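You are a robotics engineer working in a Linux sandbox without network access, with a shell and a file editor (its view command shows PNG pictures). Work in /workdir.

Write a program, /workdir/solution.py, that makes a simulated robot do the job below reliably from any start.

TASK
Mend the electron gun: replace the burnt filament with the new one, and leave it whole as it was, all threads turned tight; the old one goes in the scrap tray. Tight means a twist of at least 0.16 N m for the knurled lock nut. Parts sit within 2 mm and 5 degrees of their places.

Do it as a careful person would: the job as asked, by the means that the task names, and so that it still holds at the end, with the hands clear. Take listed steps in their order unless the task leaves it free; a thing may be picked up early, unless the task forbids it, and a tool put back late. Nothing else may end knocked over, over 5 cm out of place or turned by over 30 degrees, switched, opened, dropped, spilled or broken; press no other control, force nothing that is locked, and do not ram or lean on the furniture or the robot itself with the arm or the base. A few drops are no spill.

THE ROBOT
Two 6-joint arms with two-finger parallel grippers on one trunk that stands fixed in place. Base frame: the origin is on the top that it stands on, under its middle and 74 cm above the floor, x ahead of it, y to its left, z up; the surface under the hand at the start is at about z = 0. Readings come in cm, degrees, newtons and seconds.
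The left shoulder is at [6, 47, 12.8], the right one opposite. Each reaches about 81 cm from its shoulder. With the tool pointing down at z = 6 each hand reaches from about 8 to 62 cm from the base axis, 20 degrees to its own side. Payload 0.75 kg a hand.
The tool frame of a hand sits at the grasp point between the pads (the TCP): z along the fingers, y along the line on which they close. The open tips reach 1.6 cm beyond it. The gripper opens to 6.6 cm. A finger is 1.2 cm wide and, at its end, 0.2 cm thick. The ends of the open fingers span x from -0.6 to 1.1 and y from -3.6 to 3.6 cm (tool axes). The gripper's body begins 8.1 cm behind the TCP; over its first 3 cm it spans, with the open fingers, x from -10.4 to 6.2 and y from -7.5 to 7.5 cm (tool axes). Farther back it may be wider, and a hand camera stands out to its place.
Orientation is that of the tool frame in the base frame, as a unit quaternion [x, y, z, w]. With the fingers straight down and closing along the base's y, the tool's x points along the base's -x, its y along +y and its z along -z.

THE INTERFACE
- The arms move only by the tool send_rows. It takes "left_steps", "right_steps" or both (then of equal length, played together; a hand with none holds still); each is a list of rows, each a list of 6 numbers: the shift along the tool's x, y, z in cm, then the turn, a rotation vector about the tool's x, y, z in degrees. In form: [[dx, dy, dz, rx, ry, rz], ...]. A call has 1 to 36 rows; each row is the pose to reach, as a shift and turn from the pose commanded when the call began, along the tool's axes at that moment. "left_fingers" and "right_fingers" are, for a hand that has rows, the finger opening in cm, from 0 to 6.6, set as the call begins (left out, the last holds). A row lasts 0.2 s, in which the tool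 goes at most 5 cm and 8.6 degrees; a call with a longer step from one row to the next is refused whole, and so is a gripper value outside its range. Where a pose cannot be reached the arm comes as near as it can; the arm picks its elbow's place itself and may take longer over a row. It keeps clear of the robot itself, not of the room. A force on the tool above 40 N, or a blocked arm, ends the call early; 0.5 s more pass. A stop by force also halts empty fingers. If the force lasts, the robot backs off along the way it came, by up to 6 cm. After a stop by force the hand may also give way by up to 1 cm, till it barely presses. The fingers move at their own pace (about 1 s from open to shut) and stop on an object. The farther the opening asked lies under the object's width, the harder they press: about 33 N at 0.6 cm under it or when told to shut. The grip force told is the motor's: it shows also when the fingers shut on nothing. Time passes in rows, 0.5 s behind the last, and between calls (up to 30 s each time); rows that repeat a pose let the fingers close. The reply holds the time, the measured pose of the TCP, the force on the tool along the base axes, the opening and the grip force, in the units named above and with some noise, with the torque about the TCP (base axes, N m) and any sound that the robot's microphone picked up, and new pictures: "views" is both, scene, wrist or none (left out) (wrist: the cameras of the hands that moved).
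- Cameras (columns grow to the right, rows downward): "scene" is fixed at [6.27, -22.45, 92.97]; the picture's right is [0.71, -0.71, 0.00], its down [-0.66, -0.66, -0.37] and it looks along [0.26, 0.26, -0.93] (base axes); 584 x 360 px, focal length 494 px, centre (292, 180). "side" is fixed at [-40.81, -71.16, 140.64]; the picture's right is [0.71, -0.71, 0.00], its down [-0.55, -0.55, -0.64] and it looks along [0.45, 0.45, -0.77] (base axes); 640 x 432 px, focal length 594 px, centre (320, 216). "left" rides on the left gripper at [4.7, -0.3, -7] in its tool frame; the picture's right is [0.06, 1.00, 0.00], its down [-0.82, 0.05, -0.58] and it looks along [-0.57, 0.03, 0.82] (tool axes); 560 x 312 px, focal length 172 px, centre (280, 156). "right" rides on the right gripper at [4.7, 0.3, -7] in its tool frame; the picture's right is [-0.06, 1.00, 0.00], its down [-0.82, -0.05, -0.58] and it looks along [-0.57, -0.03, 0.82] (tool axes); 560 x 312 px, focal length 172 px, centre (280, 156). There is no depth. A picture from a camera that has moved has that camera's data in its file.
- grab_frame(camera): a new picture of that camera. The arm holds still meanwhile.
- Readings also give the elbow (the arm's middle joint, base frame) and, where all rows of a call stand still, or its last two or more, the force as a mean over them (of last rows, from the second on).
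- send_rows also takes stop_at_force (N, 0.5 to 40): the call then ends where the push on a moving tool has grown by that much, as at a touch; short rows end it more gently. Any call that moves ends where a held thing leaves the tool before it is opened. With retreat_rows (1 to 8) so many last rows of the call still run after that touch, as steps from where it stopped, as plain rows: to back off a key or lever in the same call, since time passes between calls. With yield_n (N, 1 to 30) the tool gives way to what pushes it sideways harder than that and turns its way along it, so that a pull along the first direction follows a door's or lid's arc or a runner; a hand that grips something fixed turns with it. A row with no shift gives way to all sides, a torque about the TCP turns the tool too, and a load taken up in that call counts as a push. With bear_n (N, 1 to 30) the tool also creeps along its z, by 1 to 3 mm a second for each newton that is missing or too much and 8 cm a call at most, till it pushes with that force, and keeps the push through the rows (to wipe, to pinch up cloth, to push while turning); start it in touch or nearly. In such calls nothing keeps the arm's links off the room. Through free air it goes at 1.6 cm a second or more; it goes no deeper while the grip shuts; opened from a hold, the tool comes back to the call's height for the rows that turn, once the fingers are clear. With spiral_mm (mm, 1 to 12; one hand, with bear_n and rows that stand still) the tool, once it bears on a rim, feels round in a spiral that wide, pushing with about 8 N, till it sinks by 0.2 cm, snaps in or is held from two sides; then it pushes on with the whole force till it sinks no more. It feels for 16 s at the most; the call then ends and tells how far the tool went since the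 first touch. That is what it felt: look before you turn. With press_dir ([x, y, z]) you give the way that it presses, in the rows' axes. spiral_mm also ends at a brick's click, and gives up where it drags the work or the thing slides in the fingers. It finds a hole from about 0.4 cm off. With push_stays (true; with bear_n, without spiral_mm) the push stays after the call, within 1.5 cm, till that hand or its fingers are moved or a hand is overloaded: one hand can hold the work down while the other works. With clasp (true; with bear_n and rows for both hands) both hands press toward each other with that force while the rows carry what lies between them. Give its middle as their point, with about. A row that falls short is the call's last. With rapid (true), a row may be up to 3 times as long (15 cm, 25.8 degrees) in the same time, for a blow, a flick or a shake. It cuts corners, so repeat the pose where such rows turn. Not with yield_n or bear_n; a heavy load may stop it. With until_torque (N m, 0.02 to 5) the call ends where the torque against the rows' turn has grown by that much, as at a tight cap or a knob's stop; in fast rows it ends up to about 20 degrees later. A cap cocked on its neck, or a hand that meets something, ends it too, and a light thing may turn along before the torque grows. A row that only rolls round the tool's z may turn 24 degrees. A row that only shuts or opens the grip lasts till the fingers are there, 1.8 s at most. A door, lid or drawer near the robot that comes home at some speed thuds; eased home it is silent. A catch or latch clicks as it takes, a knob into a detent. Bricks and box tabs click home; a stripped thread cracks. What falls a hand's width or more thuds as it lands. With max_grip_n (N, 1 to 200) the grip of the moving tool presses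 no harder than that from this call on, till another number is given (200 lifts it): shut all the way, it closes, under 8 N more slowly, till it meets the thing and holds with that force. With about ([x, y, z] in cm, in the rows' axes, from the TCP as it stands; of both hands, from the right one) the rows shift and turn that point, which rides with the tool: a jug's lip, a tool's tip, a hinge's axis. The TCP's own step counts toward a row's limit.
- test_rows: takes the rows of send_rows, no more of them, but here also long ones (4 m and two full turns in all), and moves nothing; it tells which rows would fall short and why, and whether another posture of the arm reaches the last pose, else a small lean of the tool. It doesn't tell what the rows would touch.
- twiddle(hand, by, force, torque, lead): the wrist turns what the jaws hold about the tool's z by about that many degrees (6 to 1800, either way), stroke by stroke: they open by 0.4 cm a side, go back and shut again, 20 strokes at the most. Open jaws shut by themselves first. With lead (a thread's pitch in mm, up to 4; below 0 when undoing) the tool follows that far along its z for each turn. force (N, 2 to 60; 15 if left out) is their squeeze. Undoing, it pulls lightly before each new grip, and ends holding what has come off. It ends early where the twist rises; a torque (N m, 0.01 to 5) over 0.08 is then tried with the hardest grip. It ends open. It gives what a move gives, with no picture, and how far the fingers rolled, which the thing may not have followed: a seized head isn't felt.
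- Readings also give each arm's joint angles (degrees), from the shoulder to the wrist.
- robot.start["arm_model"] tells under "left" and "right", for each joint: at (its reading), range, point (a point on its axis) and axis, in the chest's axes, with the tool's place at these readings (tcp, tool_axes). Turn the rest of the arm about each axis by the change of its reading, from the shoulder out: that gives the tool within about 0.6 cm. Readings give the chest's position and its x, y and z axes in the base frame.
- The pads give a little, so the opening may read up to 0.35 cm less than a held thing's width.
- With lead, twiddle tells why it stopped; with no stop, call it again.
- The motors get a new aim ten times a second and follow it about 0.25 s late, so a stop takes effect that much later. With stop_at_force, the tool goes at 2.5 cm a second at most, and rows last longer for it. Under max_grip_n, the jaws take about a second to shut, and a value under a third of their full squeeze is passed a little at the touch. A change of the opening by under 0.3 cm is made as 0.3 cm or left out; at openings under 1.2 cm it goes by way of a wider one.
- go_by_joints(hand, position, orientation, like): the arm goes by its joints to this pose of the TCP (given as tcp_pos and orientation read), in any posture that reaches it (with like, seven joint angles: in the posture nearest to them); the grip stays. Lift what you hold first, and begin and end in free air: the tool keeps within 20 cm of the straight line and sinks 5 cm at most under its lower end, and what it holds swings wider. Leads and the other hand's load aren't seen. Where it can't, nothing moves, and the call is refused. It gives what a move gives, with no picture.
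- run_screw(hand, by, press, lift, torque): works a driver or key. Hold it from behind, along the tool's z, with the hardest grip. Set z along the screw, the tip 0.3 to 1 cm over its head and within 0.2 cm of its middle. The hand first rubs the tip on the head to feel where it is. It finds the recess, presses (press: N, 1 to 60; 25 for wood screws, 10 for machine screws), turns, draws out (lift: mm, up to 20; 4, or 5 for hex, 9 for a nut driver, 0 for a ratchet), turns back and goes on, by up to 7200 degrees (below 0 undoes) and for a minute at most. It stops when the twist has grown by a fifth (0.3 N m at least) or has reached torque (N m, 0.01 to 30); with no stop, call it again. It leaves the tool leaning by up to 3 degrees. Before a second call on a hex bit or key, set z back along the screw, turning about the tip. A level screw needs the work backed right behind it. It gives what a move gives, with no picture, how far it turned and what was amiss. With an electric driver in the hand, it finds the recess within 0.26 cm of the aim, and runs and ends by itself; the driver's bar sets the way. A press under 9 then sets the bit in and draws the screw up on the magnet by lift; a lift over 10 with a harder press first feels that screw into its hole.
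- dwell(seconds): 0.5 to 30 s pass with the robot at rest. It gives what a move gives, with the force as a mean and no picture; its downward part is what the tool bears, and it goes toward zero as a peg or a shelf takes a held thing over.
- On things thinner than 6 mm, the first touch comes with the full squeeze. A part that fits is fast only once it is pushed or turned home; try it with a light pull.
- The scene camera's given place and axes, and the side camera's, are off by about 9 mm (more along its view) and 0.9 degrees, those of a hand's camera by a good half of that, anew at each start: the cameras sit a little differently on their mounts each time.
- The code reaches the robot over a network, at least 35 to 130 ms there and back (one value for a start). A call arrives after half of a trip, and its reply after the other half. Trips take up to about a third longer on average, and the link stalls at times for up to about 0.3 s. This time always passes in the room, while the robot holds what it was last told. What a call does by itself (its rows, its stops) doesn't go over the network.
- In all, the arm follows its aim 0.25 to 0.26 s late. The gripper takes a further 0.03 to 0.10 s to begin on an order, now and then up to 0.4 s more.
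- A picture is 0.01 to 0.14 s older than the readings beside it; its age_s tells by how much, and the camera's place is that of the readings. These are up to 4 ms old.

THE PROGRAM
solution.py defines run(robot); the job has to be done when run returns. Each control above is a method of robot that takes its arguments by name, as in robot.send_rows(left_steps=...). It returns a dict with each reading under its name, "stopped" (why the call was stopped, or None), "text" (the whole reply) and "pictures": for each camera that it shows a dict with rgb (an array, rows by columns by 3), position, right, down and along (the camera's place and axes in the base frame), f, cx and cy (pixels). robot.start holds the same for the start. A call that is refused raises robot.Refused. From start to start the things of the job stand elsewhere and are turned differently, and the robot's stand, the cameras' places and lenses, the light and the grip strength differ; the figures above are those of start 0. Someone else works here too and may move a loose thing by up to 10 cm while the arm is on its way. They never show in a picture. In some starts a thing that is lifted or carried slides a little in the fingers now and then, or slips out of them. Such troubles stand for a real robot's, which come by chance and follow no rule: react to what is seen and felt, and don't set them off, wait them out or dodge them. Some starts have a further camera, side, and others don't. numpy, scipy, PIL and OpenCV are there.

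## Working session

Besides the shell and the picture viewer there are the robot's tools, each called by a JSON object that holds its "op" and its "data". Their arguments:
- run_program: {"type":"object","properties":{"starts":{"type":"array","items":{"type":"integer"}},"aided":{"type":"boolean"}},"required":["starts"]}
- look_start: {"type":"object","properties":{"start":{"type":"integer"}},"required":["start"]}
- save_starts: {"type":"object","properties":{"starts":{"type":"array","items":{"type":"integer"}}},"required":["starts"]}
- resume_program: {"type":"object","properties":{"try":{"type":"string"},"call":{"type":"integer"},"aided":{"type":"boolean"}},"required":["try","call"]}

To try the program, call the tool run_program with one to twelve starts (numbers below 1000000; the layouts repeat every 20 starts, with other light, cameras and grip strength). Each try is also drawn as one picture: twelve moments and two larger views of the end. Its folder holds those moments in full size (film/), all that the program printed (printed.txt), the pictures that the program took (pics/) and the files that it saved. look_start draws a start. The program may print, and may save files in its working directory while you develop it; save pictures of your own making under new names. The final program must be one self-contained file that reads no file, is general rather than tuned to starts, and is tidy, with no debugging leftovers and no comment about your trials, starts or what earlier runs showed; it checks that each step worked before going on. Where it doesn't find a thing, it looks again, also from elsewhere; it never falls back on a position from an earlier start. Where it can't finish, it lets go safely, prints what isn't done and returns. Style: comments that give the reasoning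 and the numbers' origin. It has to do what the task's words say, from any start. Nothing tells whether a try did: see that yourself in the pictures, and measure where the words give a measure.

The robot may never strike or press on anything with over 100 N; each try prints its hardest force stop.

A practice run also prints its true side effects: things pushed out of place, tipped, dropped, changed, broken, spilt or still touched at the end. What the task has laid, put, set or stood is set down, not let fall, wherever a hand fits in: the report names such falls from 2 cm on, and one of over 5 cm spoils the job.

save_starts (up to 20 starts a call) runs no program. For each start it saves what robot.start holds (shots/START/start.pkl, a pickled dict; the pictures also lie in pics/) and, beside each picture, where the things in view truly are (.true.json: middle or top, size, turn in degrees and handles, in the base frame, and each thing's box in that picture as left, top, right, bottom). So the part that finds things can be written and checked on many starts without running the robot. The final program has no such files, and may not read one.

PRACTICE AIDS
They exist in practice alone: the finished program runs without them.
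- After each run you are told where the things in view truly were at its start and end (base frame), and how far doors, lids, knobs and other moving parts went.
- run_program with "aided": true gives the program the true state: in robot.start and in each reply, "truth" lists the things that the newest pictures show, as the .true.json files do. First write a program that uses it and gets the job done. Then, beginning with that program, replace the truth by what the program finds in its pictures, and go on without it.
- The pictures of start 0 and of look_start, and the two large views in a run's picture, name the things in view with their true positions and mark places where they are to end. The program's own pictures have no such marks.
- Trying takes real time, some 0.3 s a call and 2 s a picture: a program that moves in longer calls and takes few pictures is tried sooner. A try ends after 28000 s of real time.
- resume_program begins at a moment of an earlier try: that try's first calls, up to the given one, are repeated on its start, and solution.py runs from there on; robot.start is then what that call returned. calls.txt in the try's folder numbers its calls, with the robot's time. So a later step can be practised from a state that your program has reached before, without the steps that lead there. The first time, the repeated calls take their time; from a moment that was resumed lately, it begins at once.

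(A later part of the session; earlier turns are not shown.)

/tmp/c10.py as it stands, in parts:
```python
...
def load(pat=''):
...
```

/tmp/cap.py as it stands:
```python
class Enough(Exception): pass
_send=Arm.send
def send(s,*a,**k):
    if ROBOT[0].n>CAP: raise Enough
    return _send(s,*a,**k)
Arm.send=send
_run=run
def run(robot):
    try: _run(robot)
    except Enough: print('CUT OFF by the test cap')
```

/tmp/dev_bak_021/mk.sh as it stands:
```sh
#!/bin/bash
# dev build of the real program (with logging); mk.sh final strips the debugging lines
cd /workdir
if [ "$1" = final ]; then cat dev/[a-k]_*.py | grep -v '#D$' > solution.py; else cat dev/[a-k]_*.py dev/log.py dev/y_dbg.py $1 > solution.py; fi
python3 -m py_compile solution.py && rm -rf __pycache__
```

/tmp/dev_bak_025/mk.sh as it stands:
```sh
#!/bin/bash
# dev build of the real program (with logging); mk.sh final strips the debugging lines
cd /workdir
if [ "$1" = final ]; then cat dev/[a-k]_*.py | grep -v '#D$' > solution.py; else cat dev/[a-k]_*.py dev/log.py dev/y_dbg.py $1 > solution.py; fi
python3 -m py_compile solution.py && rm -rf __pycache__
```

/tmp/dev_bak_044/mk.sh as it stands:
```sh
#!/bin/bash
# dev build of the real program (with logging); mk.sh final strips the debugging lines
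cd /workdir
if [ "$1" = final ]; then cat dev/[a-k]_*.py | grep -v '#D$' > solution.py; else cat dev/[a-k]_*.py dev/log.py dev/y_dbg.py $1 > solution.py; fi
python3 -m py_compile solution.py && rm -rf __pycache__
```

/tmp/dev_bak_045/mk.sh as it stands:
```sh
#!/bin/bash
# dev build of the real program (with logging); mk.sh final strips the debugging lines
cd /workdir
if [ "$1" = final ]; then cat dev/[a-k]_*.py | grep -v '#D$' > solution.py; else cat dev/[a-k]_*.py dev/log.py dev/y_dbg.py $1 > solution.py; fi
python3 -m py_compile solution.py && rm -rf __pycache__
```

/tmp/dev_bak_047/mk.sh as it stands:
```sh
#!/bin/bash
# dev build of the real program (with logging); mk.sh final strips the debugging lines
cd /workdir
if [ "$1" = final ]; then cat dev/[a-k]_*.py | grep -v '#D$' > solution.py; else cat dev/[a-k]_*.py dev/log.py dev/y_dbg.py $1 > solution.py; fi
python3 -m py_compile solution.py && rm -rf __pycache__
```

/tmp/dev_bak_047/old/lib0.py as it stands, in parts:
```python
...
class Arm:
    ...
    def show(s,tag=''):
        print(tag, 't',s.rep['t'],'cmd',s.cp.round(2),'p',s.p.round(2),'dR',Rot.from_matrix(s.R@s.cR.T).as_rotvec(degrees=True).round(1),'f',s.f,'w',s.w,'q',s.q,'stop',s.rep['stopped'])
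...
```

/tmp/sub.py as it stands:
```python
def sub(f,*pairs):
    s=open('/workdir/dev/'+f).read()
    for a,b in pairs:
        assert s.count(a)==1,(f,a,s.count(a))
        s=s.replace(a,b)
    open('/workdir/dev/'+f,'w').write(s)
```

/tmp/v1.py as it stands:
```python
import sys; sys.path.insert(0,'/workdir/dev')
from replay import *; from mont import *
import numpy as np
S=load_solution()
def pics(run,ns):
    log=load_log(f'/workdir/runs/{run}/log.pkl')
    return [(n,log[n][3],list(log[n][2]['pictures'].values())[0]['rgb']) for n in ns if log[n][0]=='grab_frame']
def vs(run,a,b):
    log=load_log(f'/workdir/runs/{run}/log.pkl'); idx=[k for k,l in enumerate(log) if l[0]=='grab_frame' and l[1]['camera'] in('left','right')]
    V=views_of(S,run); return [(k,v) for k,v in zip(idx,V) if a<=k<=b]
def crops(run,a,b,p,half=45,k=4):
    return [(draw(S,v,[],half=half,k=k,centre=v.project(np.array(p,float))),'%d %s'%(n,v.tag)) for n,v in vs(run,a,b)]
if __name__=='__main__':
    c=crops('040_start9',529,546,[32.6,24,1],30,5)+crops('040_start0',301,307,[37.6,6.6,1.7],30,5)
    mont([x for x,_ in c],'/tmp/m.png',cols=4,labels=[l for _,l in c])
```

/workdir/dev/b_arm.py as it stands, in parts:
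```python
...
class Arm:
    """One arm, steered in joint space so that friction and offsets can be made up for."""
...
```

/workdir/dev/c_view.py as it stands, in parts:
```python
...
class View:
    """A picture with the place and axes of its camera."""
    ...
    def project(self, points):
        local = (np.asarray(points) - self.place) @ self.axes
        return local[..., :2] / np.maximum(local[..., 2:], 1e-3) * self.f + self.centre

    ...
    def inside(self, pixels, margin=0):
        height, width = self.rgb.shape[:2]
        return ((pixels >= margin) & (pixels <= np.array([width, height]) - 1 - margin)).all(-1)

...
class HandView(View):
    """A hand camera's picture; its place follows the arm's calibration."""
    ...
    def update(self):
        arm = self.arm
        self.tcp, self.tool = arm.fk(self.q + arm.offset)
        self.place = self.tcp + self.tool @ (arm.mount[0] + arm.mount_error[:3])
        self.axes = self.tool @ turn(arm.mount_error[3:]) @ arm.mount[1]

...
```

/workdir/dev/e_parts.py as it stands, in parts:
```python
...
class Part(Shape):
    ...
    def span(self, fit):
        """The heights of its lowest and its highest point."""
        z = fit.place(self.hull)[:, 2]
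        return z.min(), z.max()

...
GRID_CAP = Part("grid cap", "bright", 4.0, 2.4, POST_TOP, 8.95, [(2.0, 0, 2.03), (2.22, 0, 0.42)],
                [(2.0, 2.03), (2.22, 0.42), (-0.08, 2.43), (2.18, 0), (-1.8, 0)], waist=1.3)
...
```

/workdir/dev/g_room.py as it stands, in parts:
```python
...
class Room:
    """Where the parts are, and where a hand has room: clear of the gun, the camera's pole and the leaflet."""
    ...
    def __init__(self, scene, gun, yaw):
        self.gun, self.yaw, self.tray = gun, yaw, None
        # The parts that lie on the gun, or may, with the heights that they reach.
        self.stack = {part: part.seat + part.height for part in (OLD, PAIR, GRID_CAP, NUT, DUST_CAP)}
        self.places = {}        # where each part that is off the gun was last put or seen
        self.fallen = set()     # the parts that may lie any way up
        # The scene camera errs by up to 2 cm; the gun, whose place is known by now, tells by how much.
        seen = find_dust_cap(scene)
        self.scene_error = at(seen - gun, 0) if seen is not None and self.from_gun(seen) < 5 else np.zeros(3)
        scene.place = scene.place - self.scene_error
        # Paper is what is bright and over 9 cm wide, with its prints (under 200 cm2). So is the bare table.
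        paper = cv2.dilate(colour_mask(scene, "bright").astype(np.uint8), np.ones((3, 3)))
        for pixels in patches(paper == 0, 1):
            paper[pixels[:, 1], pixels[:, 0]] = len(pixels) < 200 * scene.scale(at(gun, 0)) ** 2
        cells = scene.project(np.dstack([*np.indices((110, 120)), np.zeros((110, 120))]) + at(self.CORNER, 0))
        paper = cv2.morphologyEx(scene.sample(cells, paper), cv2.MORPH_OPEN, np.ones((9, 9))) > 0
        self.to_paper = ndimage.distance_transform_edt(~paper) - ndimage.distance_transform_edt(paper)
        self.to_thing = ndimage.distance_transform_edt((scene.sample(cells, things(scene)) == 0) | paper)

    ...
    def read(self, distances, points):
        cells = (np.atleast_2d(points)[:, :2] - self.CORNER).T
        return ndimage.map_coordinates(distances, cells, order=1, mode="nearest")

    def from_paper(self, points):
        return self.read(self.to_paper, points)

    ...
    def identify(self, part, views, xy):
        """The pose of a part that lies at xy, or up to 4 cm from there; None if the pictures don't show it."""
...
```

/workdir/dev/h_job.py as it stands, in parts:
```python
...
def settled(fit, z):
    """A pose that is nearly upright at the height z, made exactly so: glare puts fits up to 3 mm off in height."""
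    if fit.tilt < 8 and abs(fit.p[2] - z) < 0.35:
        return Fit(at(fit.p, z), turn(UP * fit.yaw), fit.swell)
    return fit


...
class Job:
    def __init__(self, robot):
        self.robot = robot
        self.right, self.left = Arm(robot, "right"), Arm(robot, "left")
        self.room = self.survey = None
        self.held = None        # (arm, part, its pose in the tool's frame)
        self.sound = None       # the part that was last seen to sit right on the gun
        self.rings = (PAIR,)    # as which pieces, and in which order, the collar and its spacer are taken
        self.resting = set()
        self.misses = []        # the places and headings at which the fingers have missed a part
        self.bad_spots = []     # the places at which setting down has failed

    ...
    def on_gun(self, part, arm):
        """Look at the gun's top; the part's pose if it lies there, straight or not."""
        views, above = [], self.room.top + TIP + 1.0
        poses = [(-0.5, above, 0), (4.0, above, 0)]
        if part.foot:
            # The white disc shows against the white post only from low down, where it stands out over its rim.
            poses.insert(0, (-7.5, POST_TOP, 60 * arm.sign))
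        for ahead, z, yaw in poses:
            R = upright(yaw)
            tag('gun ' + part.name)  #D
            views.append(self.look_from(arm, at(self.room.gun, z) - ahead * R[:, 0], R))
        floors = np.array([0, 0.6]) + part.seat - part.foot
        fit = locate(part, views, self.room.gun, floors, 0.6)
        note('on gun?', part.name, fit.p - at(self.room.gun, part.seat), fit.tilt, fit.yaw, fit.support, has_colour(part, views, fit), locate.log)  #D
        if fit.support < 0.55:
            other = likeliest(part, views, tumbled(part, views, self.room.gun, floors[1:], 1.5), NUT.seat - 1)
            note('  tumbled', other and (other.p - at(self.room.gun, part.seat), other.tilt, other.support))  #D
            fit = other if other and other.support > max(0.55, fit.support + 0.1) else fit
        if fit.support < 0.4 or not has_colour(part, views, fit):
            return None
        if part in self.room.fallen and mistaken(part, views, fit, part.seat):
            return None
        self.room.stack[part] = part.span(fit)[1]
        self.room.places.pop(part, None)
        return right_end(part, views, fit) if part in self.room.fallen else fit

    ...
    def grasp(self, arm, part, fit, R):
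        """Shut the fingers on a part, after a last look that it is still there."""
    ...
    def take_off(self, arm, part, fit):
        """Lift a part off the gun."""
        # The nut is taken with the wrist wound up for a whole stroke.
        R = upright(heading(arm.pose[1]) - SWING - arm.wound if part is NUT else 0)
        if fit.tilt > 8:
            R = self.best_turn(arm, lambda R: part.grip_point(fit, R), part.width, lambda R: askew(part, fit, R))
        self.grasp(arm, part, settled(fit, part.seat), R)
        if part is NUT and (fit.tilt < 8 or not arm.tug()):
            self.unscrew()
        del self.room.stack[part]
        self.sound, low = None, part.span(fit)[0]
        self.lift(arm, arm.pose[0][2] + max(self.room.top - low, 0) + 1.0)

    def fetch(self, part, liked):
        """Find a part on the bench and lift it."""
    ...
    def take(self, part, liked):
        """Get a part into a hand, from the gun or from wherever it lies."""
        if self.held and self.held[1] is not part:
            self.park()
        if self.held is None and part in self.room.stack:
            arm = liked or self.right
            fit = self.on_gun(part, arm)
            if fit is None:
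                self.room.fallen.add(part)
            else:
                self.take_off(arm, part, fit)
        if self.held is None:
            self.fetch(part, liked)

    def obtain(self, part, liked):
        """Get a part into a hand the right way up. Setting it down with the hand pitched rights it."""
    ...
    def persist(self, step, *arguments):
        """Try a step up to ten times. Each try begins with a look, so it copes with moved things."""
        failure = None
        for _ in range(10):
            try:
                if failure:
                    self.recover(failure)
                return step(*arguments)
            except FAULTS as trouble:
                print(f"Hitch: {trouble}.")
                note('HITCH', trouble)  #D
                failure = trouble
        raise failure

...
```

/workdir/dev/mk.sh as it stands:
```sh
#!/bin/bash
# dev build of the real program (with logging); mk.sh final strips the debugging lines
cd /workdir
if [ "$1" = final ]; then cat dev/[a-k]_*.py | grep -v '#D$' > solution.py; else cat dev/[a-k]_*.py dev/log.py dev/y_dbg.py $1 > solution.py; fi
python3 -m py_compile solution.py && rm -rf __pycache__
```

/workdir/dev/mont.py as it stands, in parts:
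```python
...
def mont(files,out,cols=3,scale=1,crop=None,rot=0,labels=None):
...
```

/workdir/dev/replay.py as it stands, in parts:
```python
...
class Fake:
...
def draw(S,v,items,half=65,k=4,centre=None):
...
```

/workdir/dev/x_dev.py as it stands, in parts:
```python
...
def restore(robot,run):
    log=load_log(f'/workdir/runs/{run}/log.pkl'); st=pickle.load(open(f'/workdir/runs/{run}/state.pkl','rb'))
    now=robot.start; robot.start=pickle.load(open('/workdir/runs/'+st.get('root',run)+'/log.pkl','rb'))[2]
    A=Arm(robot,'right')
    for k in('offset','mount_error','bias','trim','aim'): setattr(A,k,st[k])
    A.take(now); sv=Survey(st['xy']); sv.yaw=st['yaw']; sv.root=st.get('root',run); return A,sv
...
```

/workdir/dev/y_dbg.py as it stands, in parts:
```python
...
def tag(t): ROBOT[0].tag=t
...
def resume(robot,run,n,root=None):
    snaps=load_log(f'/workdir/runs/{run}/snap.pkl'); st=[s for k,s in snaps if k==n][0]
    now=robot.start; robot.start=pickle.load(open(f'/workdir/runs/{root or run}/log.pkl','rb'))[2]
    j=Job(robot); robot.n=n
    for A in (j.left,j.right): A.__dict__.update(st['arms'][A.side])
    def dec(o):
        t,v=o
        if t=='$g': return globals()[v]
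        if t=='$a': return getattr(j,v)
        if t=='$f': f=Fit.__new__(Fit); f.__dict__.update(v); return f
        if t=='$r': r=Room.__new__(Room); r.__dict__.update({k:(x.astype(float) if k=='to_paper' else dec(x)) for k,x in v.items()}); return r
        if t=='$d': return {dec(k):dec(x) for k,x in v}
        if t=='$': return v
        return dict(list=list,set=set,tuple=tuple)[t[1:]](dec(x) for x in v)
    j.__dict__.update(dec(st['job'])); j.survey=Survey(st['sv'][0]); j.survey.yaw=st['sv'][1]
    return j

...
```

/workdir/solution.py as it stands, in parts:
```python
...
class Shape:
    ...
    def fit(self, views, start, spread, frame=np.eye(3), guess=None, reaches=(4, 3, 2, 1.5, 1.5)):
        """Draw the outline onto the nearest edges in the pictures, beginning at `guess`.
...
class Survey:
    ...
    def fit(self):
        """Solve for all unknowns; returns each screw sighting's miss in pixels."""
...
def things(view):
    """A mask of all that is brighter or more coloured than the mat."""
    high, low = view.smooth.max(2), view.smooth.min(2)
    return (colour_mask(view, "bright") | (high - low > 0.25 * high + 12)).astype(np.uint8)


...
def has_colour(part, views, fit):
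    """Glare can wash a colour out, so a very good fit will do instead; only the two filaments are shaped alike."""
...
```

```bash
cd /workdir; cat > /tmp/ed4.py <<'EOF'
import sys; sys.path.insert(0,'/tmp')
from sub import sub
sub('h_job.py',
('''        if fit.support < 0.4 or not has_colour(part, views, fit):
            return None
''','''        # The gun's own rims can support nearly half of a cap's outline; of a white filament, less may show.
        if fit.support < (0.4 if part.foot else 0.5) or not has_colour(part, views, fit):
            return None
'''),
('''        self.bad_spots = [] ''','''        self.elsewhere = False  # whether a fallen part that seemed to lie on the gun could not be taken there
        self.bad_spots = [] '''),
('''        self.grasp(arm, part, settled(fit, part.seat), R)
''','''        self.elsewhere = part in self.room.fallen
        self.grasp(arm, part, settled(fit, part.seat), R)
        self.elsewhere = False
'''),
('''        if self.held is None and part in self.room.stack:
            arm = liked''','''        if self.held is None and part in self.room.stack and not self.elsewhere:
            arm = liked'''),
('''        if self.held is None:
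            self.fetch(part, liked)
''','''        if self.held is None:
            self.elsewhere = False
            self.fetch(part, liked)
'''),
('''up to ten times. Each try begins with a look, so it copes with moved things."""
        failure = None
        for _ in range(10):''','''up to twelve times. Each try begins with a look, so it copes with moved things."""
        failure = None
        for _ in range(12):'''))
EOF
python3 /tmp/ed4.py; rm -f runs/048*/snap.pkl runs/048*/log.pkl; (echo 'SEED=21;MAXD=3;PD=0.2;PITCHES=[0];CAP=2000'; cat /tmp/e12.py /tmp/cap.py) > /tmp/b.py; dev/mk.sh /tmp/b.py
```

```text
(no output)
```

{"op": "run_program", "data": {"starts": [102,103,106,108,109,111,113,114,116,117,119], "aided": true}}

```text
start 102: the program ran to its end; ended at 2180 s after 1130 calls; force stops 0; side effects: eg burnt was dropped, not set down; picture: runs/049_start102/film.png
truly, at the start (base frame, cm): new filament middle [9.1, 3.9, 1.5], turned 164.0 degrees; dust cap middle [18.0, -0.5, 9.3], turned -90.0 degrees; knurled lock nut middle [18.0, -0.5, 7.3], turned -90.0 degrees; scrap top [31.4, 17.1, 0.4], turned -76.0 degrees; leaflet middle [41.1, -12.7, 13.3], turned -91.0 degrees; scrap tray middle [31.4, 17.1, 1.3], turned -76.0 degrees; filament holder middle [19.7, 18.4, 0.8], turned -114.0 degrees; leaflet middle [72.6, 9.5, 13.3], turned 90.0 degrees
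truly, at the end (base frame, cm): new filament middle [18.0, -0.5, 7.9], turned -87.0 degrees; centring collar middle [18.0, -0.5, 8.0], turned -90.0 degrees; dust cap middle [18.0, -0.5, 9.3], turned -96.0 degrees; knurled lock nut middle [18.0, -0.5, 7.3], turned -51.0 degrees; burnt filament middle [31.3, 16.8, 1.7], turned 86.0 degrees; scrap top [31.5, 17.0, 0.4], turned -76.0 degrees; filament holder middle [19.7, 18.4, 0.8], turned -114.0 degrees; scrap tray middle [31.5, 17.0, 1.3], turned -76.0 degrees; leaflet middle [41.1, -12.7, 13.3], turned -91.0 degrees; curing box middle [30.1, 77.0, 24.5], turned 90.0 degrees
Hitch: test drop.
Hitch: the part left the right hand.
Hitch: test drop.
Hitch: test drop.
The gun is mended.

start 103: the program ran to its end; ended at 2085 s after 1092 calls; force stops 0; side effects: none; picture: runs/049_start103/film.png
truly, at the start (base frame, cm): new filament middle [15.7, -0.7, 1.3], turned 89.0 degrees; dust cap middle [23.0, -0.5, 9.3], turned -90.0 degrees; knurled lock nut middle [23.0, -0.5, 7.3], turned -90.0 degrees; scrap top [35.0, 17.4, 0.4], turned -90.0 degrees; filament holder middle [25.3, 17.7, 0.8], turned -109.0 degrees; scrap tray middle [35.0, 17.4, 1.3], turned -90.0 degrees; leaflet middle [53.5, 2.8, 13.3], turned -96.0 degrees
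truly, at the end (base frame, cm): new filament middle [23.0, -0.5, 7.9], turned 90.0 degrees; centring collar middle [23.0, -0.5, 8.0], turned -167.0 degrees; copper spacer middle [23.0, -0.5, 8.7], turned 130.0 degrees; dust cap middle [23.0, -0.5, 9.3], turned -90.0 degrees; knurled lock nut middle [23.0, -0.5, 7.3], turned -145.0 degrees; burnt filament middle [34.8, 17.4, 1.7], turned 5.0 degrees; scrap top [35.0, 17.5, 0.4], turned -90.0 degrees; filament holder middle [25.3, 17.7, 0.8], turned -109.0 degrees; scrap tray middle [35.0, 17.5, 1.3], turned -90.0 degrees; curing box door middle [45.7, 73.9, 25.2], turned to 0.0 degrees (shut 0.0, open 110.0); curing box middle [35.1, 77.0, 24.5], turned 90.0 degrees
truly, parts that move: curing box door turns from 0 (shut) to 110 (open) degrees: 0 at the start, 0 to 0 on the way, 0 at the end
Hitch: test drop.
Hitch: test drop.
Hitch: the collar with its spacer was not found.
The gun is mended.

start 106: the program ran to its end; ended at 2530 s after 1280 calls; force stops 0; side effects: none; picture: runs/049_start106/film.png
truly, at the start (base frame, cm): new filament middle [27.1, -3.3, 2.5], turned -25.0 degrees; dust cap middle [23.0, -0.5, 9.3], turned -90.0 degrees; knurled lock nut middle [23.0, -0.5, 7.3], turned -90.0 degrees; scrap top [31.8, 16.3, 0.4], turned -85.0 degrees; scrap tray middle [31.8, 16.3, 1.3], turned -85.0 degrees; filament holder middle [21.8, 19.6, 0.8], turned -95.0 degrees; leaflet middle [53.7, 8.4, 13.3], turned -88.0 degrees
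truly, at the end (base frame, cm): new filament middle [23.0, -0.5, 7.9], turned -90.0 degrees; centring collar middle [22.9, -0.5, 8.0], turned -119.0 degrees; copper spacer middle [23.0, -0.5, 8.7], turned -67.0 degrees; grid cap middle [23.0, -0.5, 8.5], turned -87.0 degrees; dust cap middle [23.0, -0.5, 9.3], turned 167.0 degrees; knurled lock nut middle [23.0, -0.5, 7.3], turned -112.0 degrees; burnt filament middle [31.6, 16.0, 1.7], turned -89.0 degrees; scrap top [31.8, 16.3, 0.4], turned -85.0 degrees; filament holder middle [21.7, 19.6, 0.8], turned -96.0 degrees; scrap tray middle [31.8, 16.3, 1.3], turned -85.0 degrees
Hitch: test drop.
Hitch: test drop.
Hitch: the collar with its spacer was not found.
Hitch: the part left the right hand.
Hitch: test drop.
Hitch: the fingers missed the dust cap.
The gun is mended.

start 108: the program ran to its end; ended at 1510 s after 796 calls; force stops 0; side effects: none; picture: runs/049_start108/film.png
truly, at the start (base frame, cm): new filament middle [25.3, -5.2, 1.5], turned -163.0 degrees; dust cap middle [23.0, 4.5, 9.3], turned -90.0 degrees; knurled lock nut middle [23.0, 4.5, 7.3], turned -90.0 degrees; scrap top [33.5, 21.1, 0.4], turned 88.0 degrees; scrap tray middle [33.5, 21.1, 1.3], turned 88.0 degrees; leaflet middle [52.4, 2.5, 13.3], turned -91.0 degrees; filament holder middle [15.2, 13.4, 0.8], turned -105.0 degrees
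truly, at the end (base frame, cm): new filament middle [23.0, 4.5, 7.9], turned -90.0 degrees; dust cap middle [23.0, 4.5, 9.3], turned 161.0 degrees; knurled lock nut middle [23.0, 4.5, 7.3], turned -117.0 degrees; burnt filament middle [33.9, 20.7, 1.9], turned -78.0 degrees; scrap top [33.5, 21.1, 0.4], turned 88.0 degrees; scrap tray middle [33.5, 21.1, 1.3], turned 88.0 degrees; filament holder middle [15.2, 13.4, 0.8], turned -105.0 degrees
Hitch: test drop.
Hitch: test drop.
The gun is mended.

start 109: the program ran to its end; ended at 1800 s after 875 calls; force stops 0; side effects: none; picture: runs/049_start109/film.png
truly, at the start (base frame, cm): new filament middle [11.2, 12.9, 1.3], turned -180.0 degrees; dust cap middle [23.0, -0.5, 9.3], turned -90.0 degrees; knurled lock nut middle [23.0, -0.5, 7.3], turned -90.0 degrees; scrap top [34.8, 15.8, 0.4], turned 77.0 degrees; scrap tray middle [34.8, 15.8, 1.3], turned 77.0 degrees; filament holder middle [23.1, 20.7, 0.8], turned -106.0 degrees; leaflet middle [53.2, -2.8, 13.3], turned -92.0 degrees
truly, at the end (base frame, cm): new filament middle [23.0, -0.5, 7.9], turned -89.0 degrees; grid cap middle [23.0, -0.4, 8.5], turned -87.0 degrees; dust cap middle [16.9, -23.8, 1.1], turned -89.0 degrees; knurled lock nut middle [40.8, 18.0, 2.7], turned 113.0 degrees; burnt filament middle [34.2, 15.8, 1.7], turned 95.0 degrees; scrap top [34.1, 16.1, 0.4], turned 82.0 degrees; filament holder middle [23.1, 20.7, 0.8], turned -106.0 degrees; scrap tray middle [34.1, 16.1, 1.3], turned 82.0 degrees; curing box door middle [45.7, 73.9, 25.2], turned to 0.0 degrees (shut 0.0, open 110.0); curing box middle [35.1, 77.0, 24.5], turned 90.0 degrees
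truly, parts that move: curing box door turns from 0 (shut) to 110 (open) degrees: 0 at the start, 0 to 0 on the way, 0 at the end
Hitch: test drop.
Hitch: test drop.
Hitch: test drop.
Hitch: the lock nut was not found.
Hitch: the lock nut was not found.
Hitch: the lock nut was not found.
Hitch: the lock nut was not found.
Hitch: the lock nut was not found.
Hitch: the lock nut was not found.
Hitch: the lock nut was not found.
Hitch: the lock nut was not found.
Hitch: the lock nut was not found.
Hitch: the lock nut was not found.
Hitch: the lock nut was not found.
Stopped, as the lock nut was not found. Not done: fit the lock nut; fit the dust cap.

start 111: the program ran to its end; ended at 2037 s after 978 calls; force stops 0; side effects: none; picture: runs/049_start111/film.png
truly, at the start (base frame, cm): new filament middle [15.7, 14.2, 1.5], turned 75.0 degrees; dust cap middle [23.0, -0.5, 9.3], turned -90.0 degrees; knurled lock nut middle [23.0, -0.5, 7.3], turned -90.0 degrees; scrap top [37.0, 20.2, 0.4], turned -67.0 degrees; scrap tray middle [37.0, 20.2, 1.3], turned -67.0 degrees; leaflet middle [55.5, 1.2, 13.3], turned -87.0 degrees; filament holder middle [25.5, 15.1, 0.8], turned -88.0 degrees
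truly, at the end (base frame, cm): new filament middle [23.0, -0.5, 7.9], turned 89.0 degrees; centring collar middle [23.0, -0.5, 8.0], turned -89.0 degrees; copper spacer middle [23.0, -0.5, 8.7], turned -88.0 degrees; dust cap middle [23.0, -0.5, 9.3], turned -91.0 degrees; knurled lock nut middle [23.0, -0.5, 7.3], turned 160.0 degrees; burnt filament middle [36.7, 20.0, 1.9], turned -88.0 degrees; scrap top [37.0, 20.2, 0.4], turned -67.0 degrees; filament holder middle [25.5, 15.1, 0.8], turned -88.0 degrees; scrap tray middle [37.0, 20.2, 1.3], turned -67.0 degrees; curing box door middle [45.7, 73.9, 25.2], turned to 0.0 degrees (shut 0.0, open 110.0); curing box middle [35.1, 77.0, 24.5], turned 90.0 degrees
truly, parts that move: curing box door turns from 0 (shut) to 110 (open) degrees: 0 at the start, 0 to 0 on the way, 0 at the end
Hitch: the part left the right hand.
Hitch: test drop.
Hitch: the part left the right hand.
Hitch: test drop.
The gun is mended.

start 113: the program ran to its end; ended at 2254 s after 1130 calls; force stops 0; side effects: none; picture: runs/049_start113/film.png
truly, at the start (base frame, cm): new filament middle [34.5, -3.0, 1.5], turned 112.0 degrees; dust cap middle [23.0, -0.5, 9.3], turned -90.0 degrees; knurled lock nut middle [23.0, -0.5, 7.3], turned -90.0 degrees; scrap top [36.5, 7.1, 0.4], turned -91.0 degrees; filament holder middle [25.4, 15.2, 0.8], turned -69.0 degrees; scrap tray middle [36.5, 7.1, 1.3], turned -91.0 degrees; leaflet middle [53.9, -3.6, 13.3], turned -93.0 degrees
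truly, at the end (base frame, cm): new filament middle [23.0, -0.5, 7.9], turned -91.0 degrees; dust cap middle [23.0, -0.5, 9.3], turned -82.0 degrees; knurled lock nut middle [23.0, -0.5, 7.3], turned -111.0 degrees; burnt filament middle [36.6, 7.0, 1.9], turned -49.0 degrees; scrap top [36.6, 7.1, 0.4], turned -91.0 degrees; filament holder middle [25.4, 15.2, 0.8], turned -69.0 degrees; scrap tray middle [36.6, 7.1, 1.3], turned -91.0 degrees; curing box door middle [45.7, 73.9, 25.2], turned to 0.0 degrees (shut 0.0, open 110.0); curing box middle [35.1, 77.0, 24.5], turned 90.0 degrees
truly, parts that move: curing box door turns from 0 (shut) to 110 (open) degrees: 0 at the start, 0 to 0 on the way, 0 at the end
Hitch: test drop.
Hitch: test drop.
Hitch: test drop.
Hitch: the grid cap was not found.
Hitch: the grid cap was not found.
Hitch: the grid cap was not found.
Hitch: the grid cap was not found.
The gun is mended.

start 114: the program ran to its end; ended at 1411 s after 748 calls; force stops 0; side effects: none; picture: runs/049_start114/film.png
truly, at the start (base frame, cm): new filament middle [21.6, -8.3, 1.3], turned -7.0 degrees; dust cap middle [23.0, -0.5, 9.3], turned -90.0 degrees; knurled lock nut middle [23.0, -0.5, 7.3], turned -90.0 degrees; scrap top [33.9, 20.6, 0.4], turned -92.0 degrees; scrap tray middle [33.9, 20.6, 1.3], turned -92.0 degrees; leaflet middle [55.7, -1.6, 13.3], turned -88.0 degrees; filament holder middle [18.6, 13.4, 0.8], turned -130.0 degrees
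truly, at the end (base frame, cm): new filament middle [23.0, -0.5, 7.9], turned 90.0 degrees; dust cap middle [23.0, -0.5, 9.3], turned -51.0 degrees; knurled lock nut middle [23.0, -0.5, 7.3], turned -108.0 degrees; burnt filament middle [32.7, 20.3, 1.7], turned -90.0 degrees; scrap top [33.9, 20.6, 0.4], turned -92.0 degrees; scrap tray middle [33.9, 20.6, 1.3], turned -92.0 degrees; filament holder middle [18.6, 13.4, 0.8], turned -130.0 degrees; curing box door middle [45.7, 73.9, 25.2], turned to 0.0 degrees (shut 0.0, open 110.0); curing box middle [35.1, 77.0, 24.5], turned 90.0 degrees
truly, parts that move: curing box door turns from 0 (shut) to 110 (open) degrees: 0 at the start, 0 to 0 on the way, 0 at the end
Hitch: test drop.
The gun is mended.

start 116: the program ran to its end; ended at 1887 s after 971 calls; force stops 0; side effects: none; picture: runs/049_start116/film.png
truly, at the start (base frame, cm): new filament middle [36.1, 9.7, 1.5], turned -144.0 degrees; dust cap middle [23.0, 4.5, 9.3], turned -90.0 degrees; knurled lock nut middle [23.0, 4.5, 7.3], turned -90.0 degrees; scrap top [37.7, 23.7, 0.4], turned -86.0 degrees; leaflet middle [54.1, -2.7, 13.3], turned -90.0 degrees; scrap tray middle [37.7, 23.7, 1.3], turned -86.0 degrees; filament holder middle [23.5, 24.4, 0.8], turned -121.0 degrees; curing box door middle [45.7, 78.9, 25.2], turned to 0.0 degrees (shut 0.0, open 110.0)
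truly, at the end (base frame, cm): new filament middle [23.0, 4.5, 7.9], turned 89.0 degrees; centring collar middle [23.0, 4.5, 8.0], turned -147.0 degrees; copper spacer middle [23.0, 4.5, 8.7], turned -150.0 degrees; dust cap middle [23.0, 4.5, 9.3], turned -89.0 degrees; knurled lock nut middle [23.0, 4.5, 7.3], turned -109.0 degrees; burnt filament middle [38.3, 23.4, 1.9], turned -89.0 degrees; scrap top [37.6, 23.7, 0.4], turned -86.0 degrees; filament holder middle [23.5, 24.4, 0.8], turned -121.0 degrees; scrap tray middle [37.6, 23.7, 1.3], turned -86.0 degrees
truly, parts that move: curing box door turns from 0 (shut) to 110 (open) degrees: 0 at the start, 0 to 0 on the way, 0 at the end
Hitch: test drop.
Hitch: the new filament was not found.
Hitch: test drop.
Hitch: test drop.
The gun is mended.

start 117: the program ran to its end; ended at 1540 s after 782 calls; force stops 0; side effects: none; picture: runs/049_start117/film.png
truly, at the start (base frame, cm): new filament middle [10.1, 3.6, 1.5], turned -163.0 degrees; dust cap middle [23.0, -0.5, 9.3], turned -90.0 degrees; knurled lock nut middle [23.0, -0.5, 7.3], turned -90.0 degrees; scrap top [34.4, 6.2, 0.4], turned -74.0 degrees; scrap tray middle [34.4, 6.2, 1.3], turned -74.0 degrees; leaflet middle [54.3, 9.4, 13.3], turned -84.0 degrees; filament holder middle [19.3, 17.8, 0.8], turned -83.0 degrees
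truly, at the end (base frame, cm): new filament middle [23.0, -0.5, 7.9], turned -91.0 degrees; centring collar middle [22.9, -0.5, 8.0], turned -89.0 degrees; copper spacer middle [22.9, -0.5, 8.7], turned -89.0 degrees; dust cap middle [23.0, -0.5, 9.3], turned -91.0 degrees; knurled lock nut middle [23.0, -0.5, 7.3], turned -122.0 degrees; burnt filament middle [34.4, 6.1, 1.9], turned -90.0 degrees; scrap top [34.5, 6.2, 0.4], turned -74.0 degrees; filament holder middle [19.3, 17.8, 0.8], turned -83.0 degrees; scrap tray middle [34.5, 6.2, 1.3], turned -74.0 degrees; curing box door middle [45.7, 73.9, 25.2], turned to 0.0 degrees (shut 0.0, open 110.0); curing box middle [35.1, 77.0, 24.5], turned 90.0 degrees
truly, parts that move: curing box door turns from 0 (shut) to 110 (open) degrees: 0 at the start, 0 to 0 on the way, 0 at the end
Hitch: test drop.
The gun is mended.

start 119: the program ran to its end; ended at 1892 s after 982 calls; force stops 0; side effects: none; picture: runs/049_start119/film.png
truly, at the start (base frame, cm): new filament middle [22.1, 5.1, 2.5], turned -36.0 degrees; dust cap middle [18.0, -0.5, 9.3], turned -90.0 degrees; knurled lock nut middle [18.0, -0.5, 7.3], turned -90.0 degrees; scrap top [32.8, 19.6, 0.4], turned -84.0 degrees; leaflet middle [47.9, -12.3, 13.3], turned -81.0 degrees; scrap tray middle [32.8, 19.6, 1.3], turned -84.0 degrees; filament holder middle [17.7, 13.3, 0.8], turned -80.0 degrees; leaflet middle [72.6, 9.5, 13.3], turned 90.0 degrees
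truly, at the end (base frame, cm): new filament middle [18.0, -0.5, 7.9], turned -90.0 degrees; centring collar middle [18.0, -0.5, 8.0], turned -91.0 degrees; copper spacer middle [18.0, -0.5, 8.7], turned -91.0 degrees; dust cap middle [18.0, -0.5, 9.3], turned -91.0 degrees; knurled lock nut middle [18.0, -0.5, 7.3], turned -66.0 degrees; burnt filament middle [32.6, 19.2, 1.7], turned 91.0 degrees; scrap top [32.9, 19.5, 0.4], turned -84.0 degrees; scrap tray middle [32.9, 19.5, 1.3], turned -84.0 degrees; filament holder middle [17.7, 13.3, 0.8], turned -80.0 degrees; leaflet middle [47.9, -12.3, 13.3], turned -81.0 degrees
Hitch: test drop.
Hitch: test drop.
Hitch: test drop.
The gun is mended.
```

```bash
cd /workdir; dev/mk.sh; cd runs; grep -E "DROP|HITCH|set burnt|tray " 049_start102/notes.txt | cut -c1-110; echo; sed -n '/DROP lock/,$p' 049_start109/notes.txt | grep -E "DROP|HITCH|examined" | cut -c1-150 | head -6; echo;  sed -n '/DROP grid/,$p' 049_start113/notes.txt | grep -E "DROP|HITCH|examined grid| T .*cap" | cut -c1-230 | head -16; echo; sed -n '/DROP new/,$p' 049_start116/notes.txt | grep -E "DROP|HITCH|examined|on gun| T " | cut -c1-170 | head -9
```

```text
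196: DROP lock nut [0.90 -6.90 13.15] 0
196: HITCH test drop
297: HITCH the part left the right hand
512: tray [31.10 16.42] [31.72 16.77]
516: DROP burnt filament [14.11 17.27 13.96] 0
516: HITCH test drop
538: tray [31.12 16.40] [31.70 16.75]
552: set burnt filament 30.71 True [-0.08 -0.18 0.02] 0.87/0.10/0.9 0.84/0.22/2.6 0.54/0.07/0.7 0.43/0.11/0.7 
557: tray [31.70 16.75] [31.76 16.64]
581: DROP new filament [-0.70 -2.36 11.37] 0
581: HITCH test drop

605: DROP lock nut [3.67 -0.03 13.15] 0
605: HITCH test drop
617: examined lock nut [26.48 -0.30] [(0, 0.16, -72), 0] None
633: HITCH the lock nut was not found
656: HITCH the lock nut was not found
680: HITCH the lock nut was not found

542: DROP grid cap [2.52 -1.72 13.33] 0
542:   T filament [23.0, -0.5, 7.9] y-90.0 t0; collar [23.0, -0.4, 8.0] y-88.0 t0; spacer [23.0, -0.4, 8.7] y-87.0 t0; cap [40.4, -16.0, 1.2] y142.0 t180; cap [17.0, -20.9, 1.1] y-83.0 t0; nut [25.6, -23.8, 0.9] y-114.0 t0; filame
542: HITCH test drop
558: examined grid cap [24.69 -1.70] [(19, 0.51, 10), 0] None
581: examined grid cap [-15.15 17.48] [(0, 0.09, -102), 0] None
581: HITCH the grid cap was not found
607: examined grid cap [39.75 -15.49] [(0, 0.36, -14), 3] p [ 39.74 -15.54   2.42] t177 y155 s0.79 e167
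650: examined grid cap [15.31 -13.09] [(0, 0.24, -51), (0, 0.25, -50), 3] None
663: examined grid cap [14.65 -11.66] [(0, 0.26, -47), (0, 0.25, -49), 3] None
672: HITCH the grid cap was not found
692: examined grid cap [15.25 -12.19] [(0, 0.26, -44), 3] None
705: HITCH the grid cap was not found
725: examined grid cap [15.27 -12.10] [(0, 0.26, -46), 3] None
745: examined grid cap [14.46 -13.14] [(0, 0.22, -60), (0, 0.27, -44), 3] None
754: examined grid cap [-15.64 17.41] [(0, 0.08, -104), 0] None
754: HITCH the grid cap was not found

336: DROP new filament [10.93 3.91 8.05] 0
336:   T filament [29.6, 5.2, 1.0] y62.0 t132; collar [26.0, -8.3, 0.8] y-88.0 t0; spacer [26.0, -8.3, 1.4] y-87.0 t0; cap [17.4, -8.4, 1.2] y-87.0 t0; cap [17.4, -19.0, 
336: HITCH test drop
344: examined new filament [34.07 8.20] [(33, 0.0, -82), 0] None
353: examined new filament [29.54 5.17] [(46, 0.83, 115), 3] p [30.19  4.89  1.51] t133 y60 s0.89 e0
389: examined new filament [15.97 22.20] [(33, 0.32, -7), 3] None
408: examined new filament [43.75 -18.81] [(33, 0.19, -38), 0] None
414: HITCH the new filament was not found
425: on gun? new filament [0.46 -0.43 -0.03] 33.47 50.51 0.21 True [(33, 0.21), (33, 0.21), (36, 0.21)]
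```

```bash
cd /workdir; cat > /tmp/n2.py <<'EOF'
import sys; sys.path.insert(0,'/tmp')
from v1 import *
import cv2
def grab(run,ns):
    st=pickle.load(open(f'/workdir/runs/{run}/state.pkl','rb')); f=open(f'/workdir/runs/{run}/log.pkl','rb'); start=pickle.load(f)[2]
    arms={s:S.Arm(Fake(start),s) for s in('left','right')}
    for s,(o,m,b) in st['arms'].items(): arms[s].offset=o; arms[s].mount_error=m; arms[s].base=b
    n=0; out={}
    while n<max(ns):
        name,kw,rep,t=pickle.load(f); n+=1
        if n in ns and name=='grab_frame':
            c=kw['camera']
            if c in arms: arms[c].take(rep); v=S.HandView(rep['pictures'][c],arms[c])
            else: v=S.View(rep['pictures'][c])
            v.tag=t; v.truth=rep.get('truth'); out[n]=v
    return out
def room_at(run,n):
    f=open(f'/workdir/runs/{run}/snap.pkl','rb')
    while True:
        k,s=pickle.load(f)
        if k==n: break
    def dec(o):
        t,v=o
        if t=='$g': return getattr(S,v)
        if t=='$a': return v
        if t=='$f': return None
        if t=='$r': r=S.Room.__new__(S.Room); r.__dict__.update({k:(x.astype(float) if k=='to_paper' else dec(x)) for k,x in v.items()}); return r
        if t=='$d': return {dec(k):dec(x) for k,x in v}
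        if t=='$': return v
        return dict(list=list,set=set,tuple=tuple)[t[1:]](dec(x) for x in v)
    return dec(s['job'])['room']
ff=lambda x:'None' if x is None else 't%d s%.2f e%d'%(x.tilt,x.support,x.evidence)
if __name__=='__main__':
    ims=[];lab=[]
    V=grab('049_start113',range(644,693)); 
    for a,b,xy in((644,650,[15.31,-13.09]),(686,692,[15.25,-12.19])):
        g=[V[n] for n in V if a<=n<=b and V[n].tag.startswith('exam')]; room=room_at('049_start113',b); room.credible=lambda p,f:f
        fit=room.identify(S.GRID_CAP,g,np.array(xy)); print([(t['centre'],t['tilt']) for t in g[-1].truth if t['name']=='grid cap'],ff(fit),[ff(x)+str(S.has_colour(S.GRID_CAP,g,x))[0]+'%.2f'%S.GRID_CAP.span(x)[0] for x in room.fits])
        bb=max(room.fits,key=lambda x:x.evidence)
        for v in (g[0],g[-1]): ims.append(draw(S,v,[(S.GRID_CAP,bb)],half=50,k=3)); lab.append('113 %d'%b)
    V=grab('049_start109',range(618,634))
    for n,v in V.items():
        c=v.project(np.array([40.8,18,2.7]))
        if v.inside(c): ims.append(draw(S,v,[],half=75,k=2,centre=c)); lab.append('109 %d %s'%(n,v.tag))
    print(room_at('049_start109',620).from_paper(np.array([40.8,18])))
    mont(ims[:8],'/tmp/m.png',cols=4,labels=lab)
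EOF
timeout 300 python3 /tmp/n2.py; grep -h "DROP burnt" runs/04[489]*/notes.txt | cut -c1-70
```

```text
307: DROP burnt filament [12.51 15.81 10.18] 0
516: DROP burnt filament [14.11 17.27 13.96] 0
306: DROP burnt filament [0.85 1.38 11.37] 0
305: DROP burnt filament [3.31 5.30 12.00] 0
306: DROP burnt filament [12.24 16.32 8.55] 0
335: DROP burnt filament [7.32 8.89 12.69] 0Traceback (most recent call last):
  File "/tmp/n2.py", line 35, in <module>
    V=grab('049_start113',range(644,693));
  File "/tmp/n2.py", line 13, in grab
    if c in arms: arms[c].take(rep); v=S.HandView(rep['pictures'][c],arms[c])
                  ~~~~~~~~~~~~^^^^^
  File "sol", line 130, in take
KeyError: 'right_joint angles'
```

View /tmp/m.png

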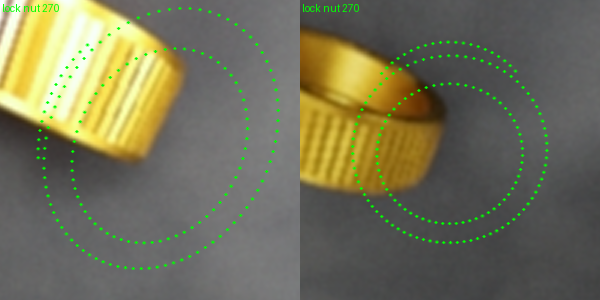

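```bash
cd /workdir; python3 - <<'EOF'
s=open('/tmp/n2.py').read()
s=s.replace("pickle.load(f); n+=1\n","pickle.load(f); n+=1\n        for a in arms.values():\n            if a.side+'_joint angles' in rep: a.take(rep)\n").replace("arms[c].take(rep); v=","v=")
open('/tmp/n2.py','w').write(s)
EOF
timeout 300 python3 /tmp/n2.py; grep  "DROP burnt" -A1 runs/04[489]*/notes.txt | grep " T " | cut -c1-90
```

```text
[([16.0, -12.5, 2.0], 97)] None ['t0 s0.25 e-48F0.10', 't0 s0.25 e-50F-0.09', 't90 s0.41 e7T-0.16', 't24 s0.26 e-44F-0.18', 't22 s0.23 e-56F0.00', 't37 s0.27 e-48T0.14', 't42 s0.24 e-57F0.11', 't41 s0.28 e-42T-0.22', 't47 s0.25 e-55F-0.05', 't19 s0.22 e-61F0.12']
[([16.0, -12.5, 2.0], 97)] None ['t0 s0.25 e-48F-0.01', 't91 s0.35 e-31T-0.02', 't25 s0.26 e-43F-0.29', 't43 s0.28 e-43F-0.24', 't45 s0.28 e-46F-0.14', 't20 s0.26 e-50F0.02', 't89 s0.32 e-40T-0.25', 't20 s0.26 e-45F-0.12', 't42 s0.26 e-49T-0.15']
[3.2]
runs/044_start55/notes.txt-307:   T filament [16.0, 13.2, 1.5] y-139.0 t0; collar [26.2, -
runs/049_start102/notes.txt-516:   T filament [9.1, 3.9, 1.5] y164.0 t0; collar [18.1, -28
runs/049_start103/notes.txt-306:   T filament [15.7, -0.7, 1.3] y89.0 t33; collar [26.0, -
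runs/049_start106/notes.txt-305:   T filament [27.1, -3.3, 2.5] y-25.0 t0; collar [26.0, -
runs/049_start109/notes.txt-306:   T filament [11.2, 12.9, 1.3] y-180.0 t33; collar [25.6,
runs/049_start119/notes.txt-335:   T filament [22.1, 5.1, 2.5] y-36.0 t0; collar [20.9, -1
```

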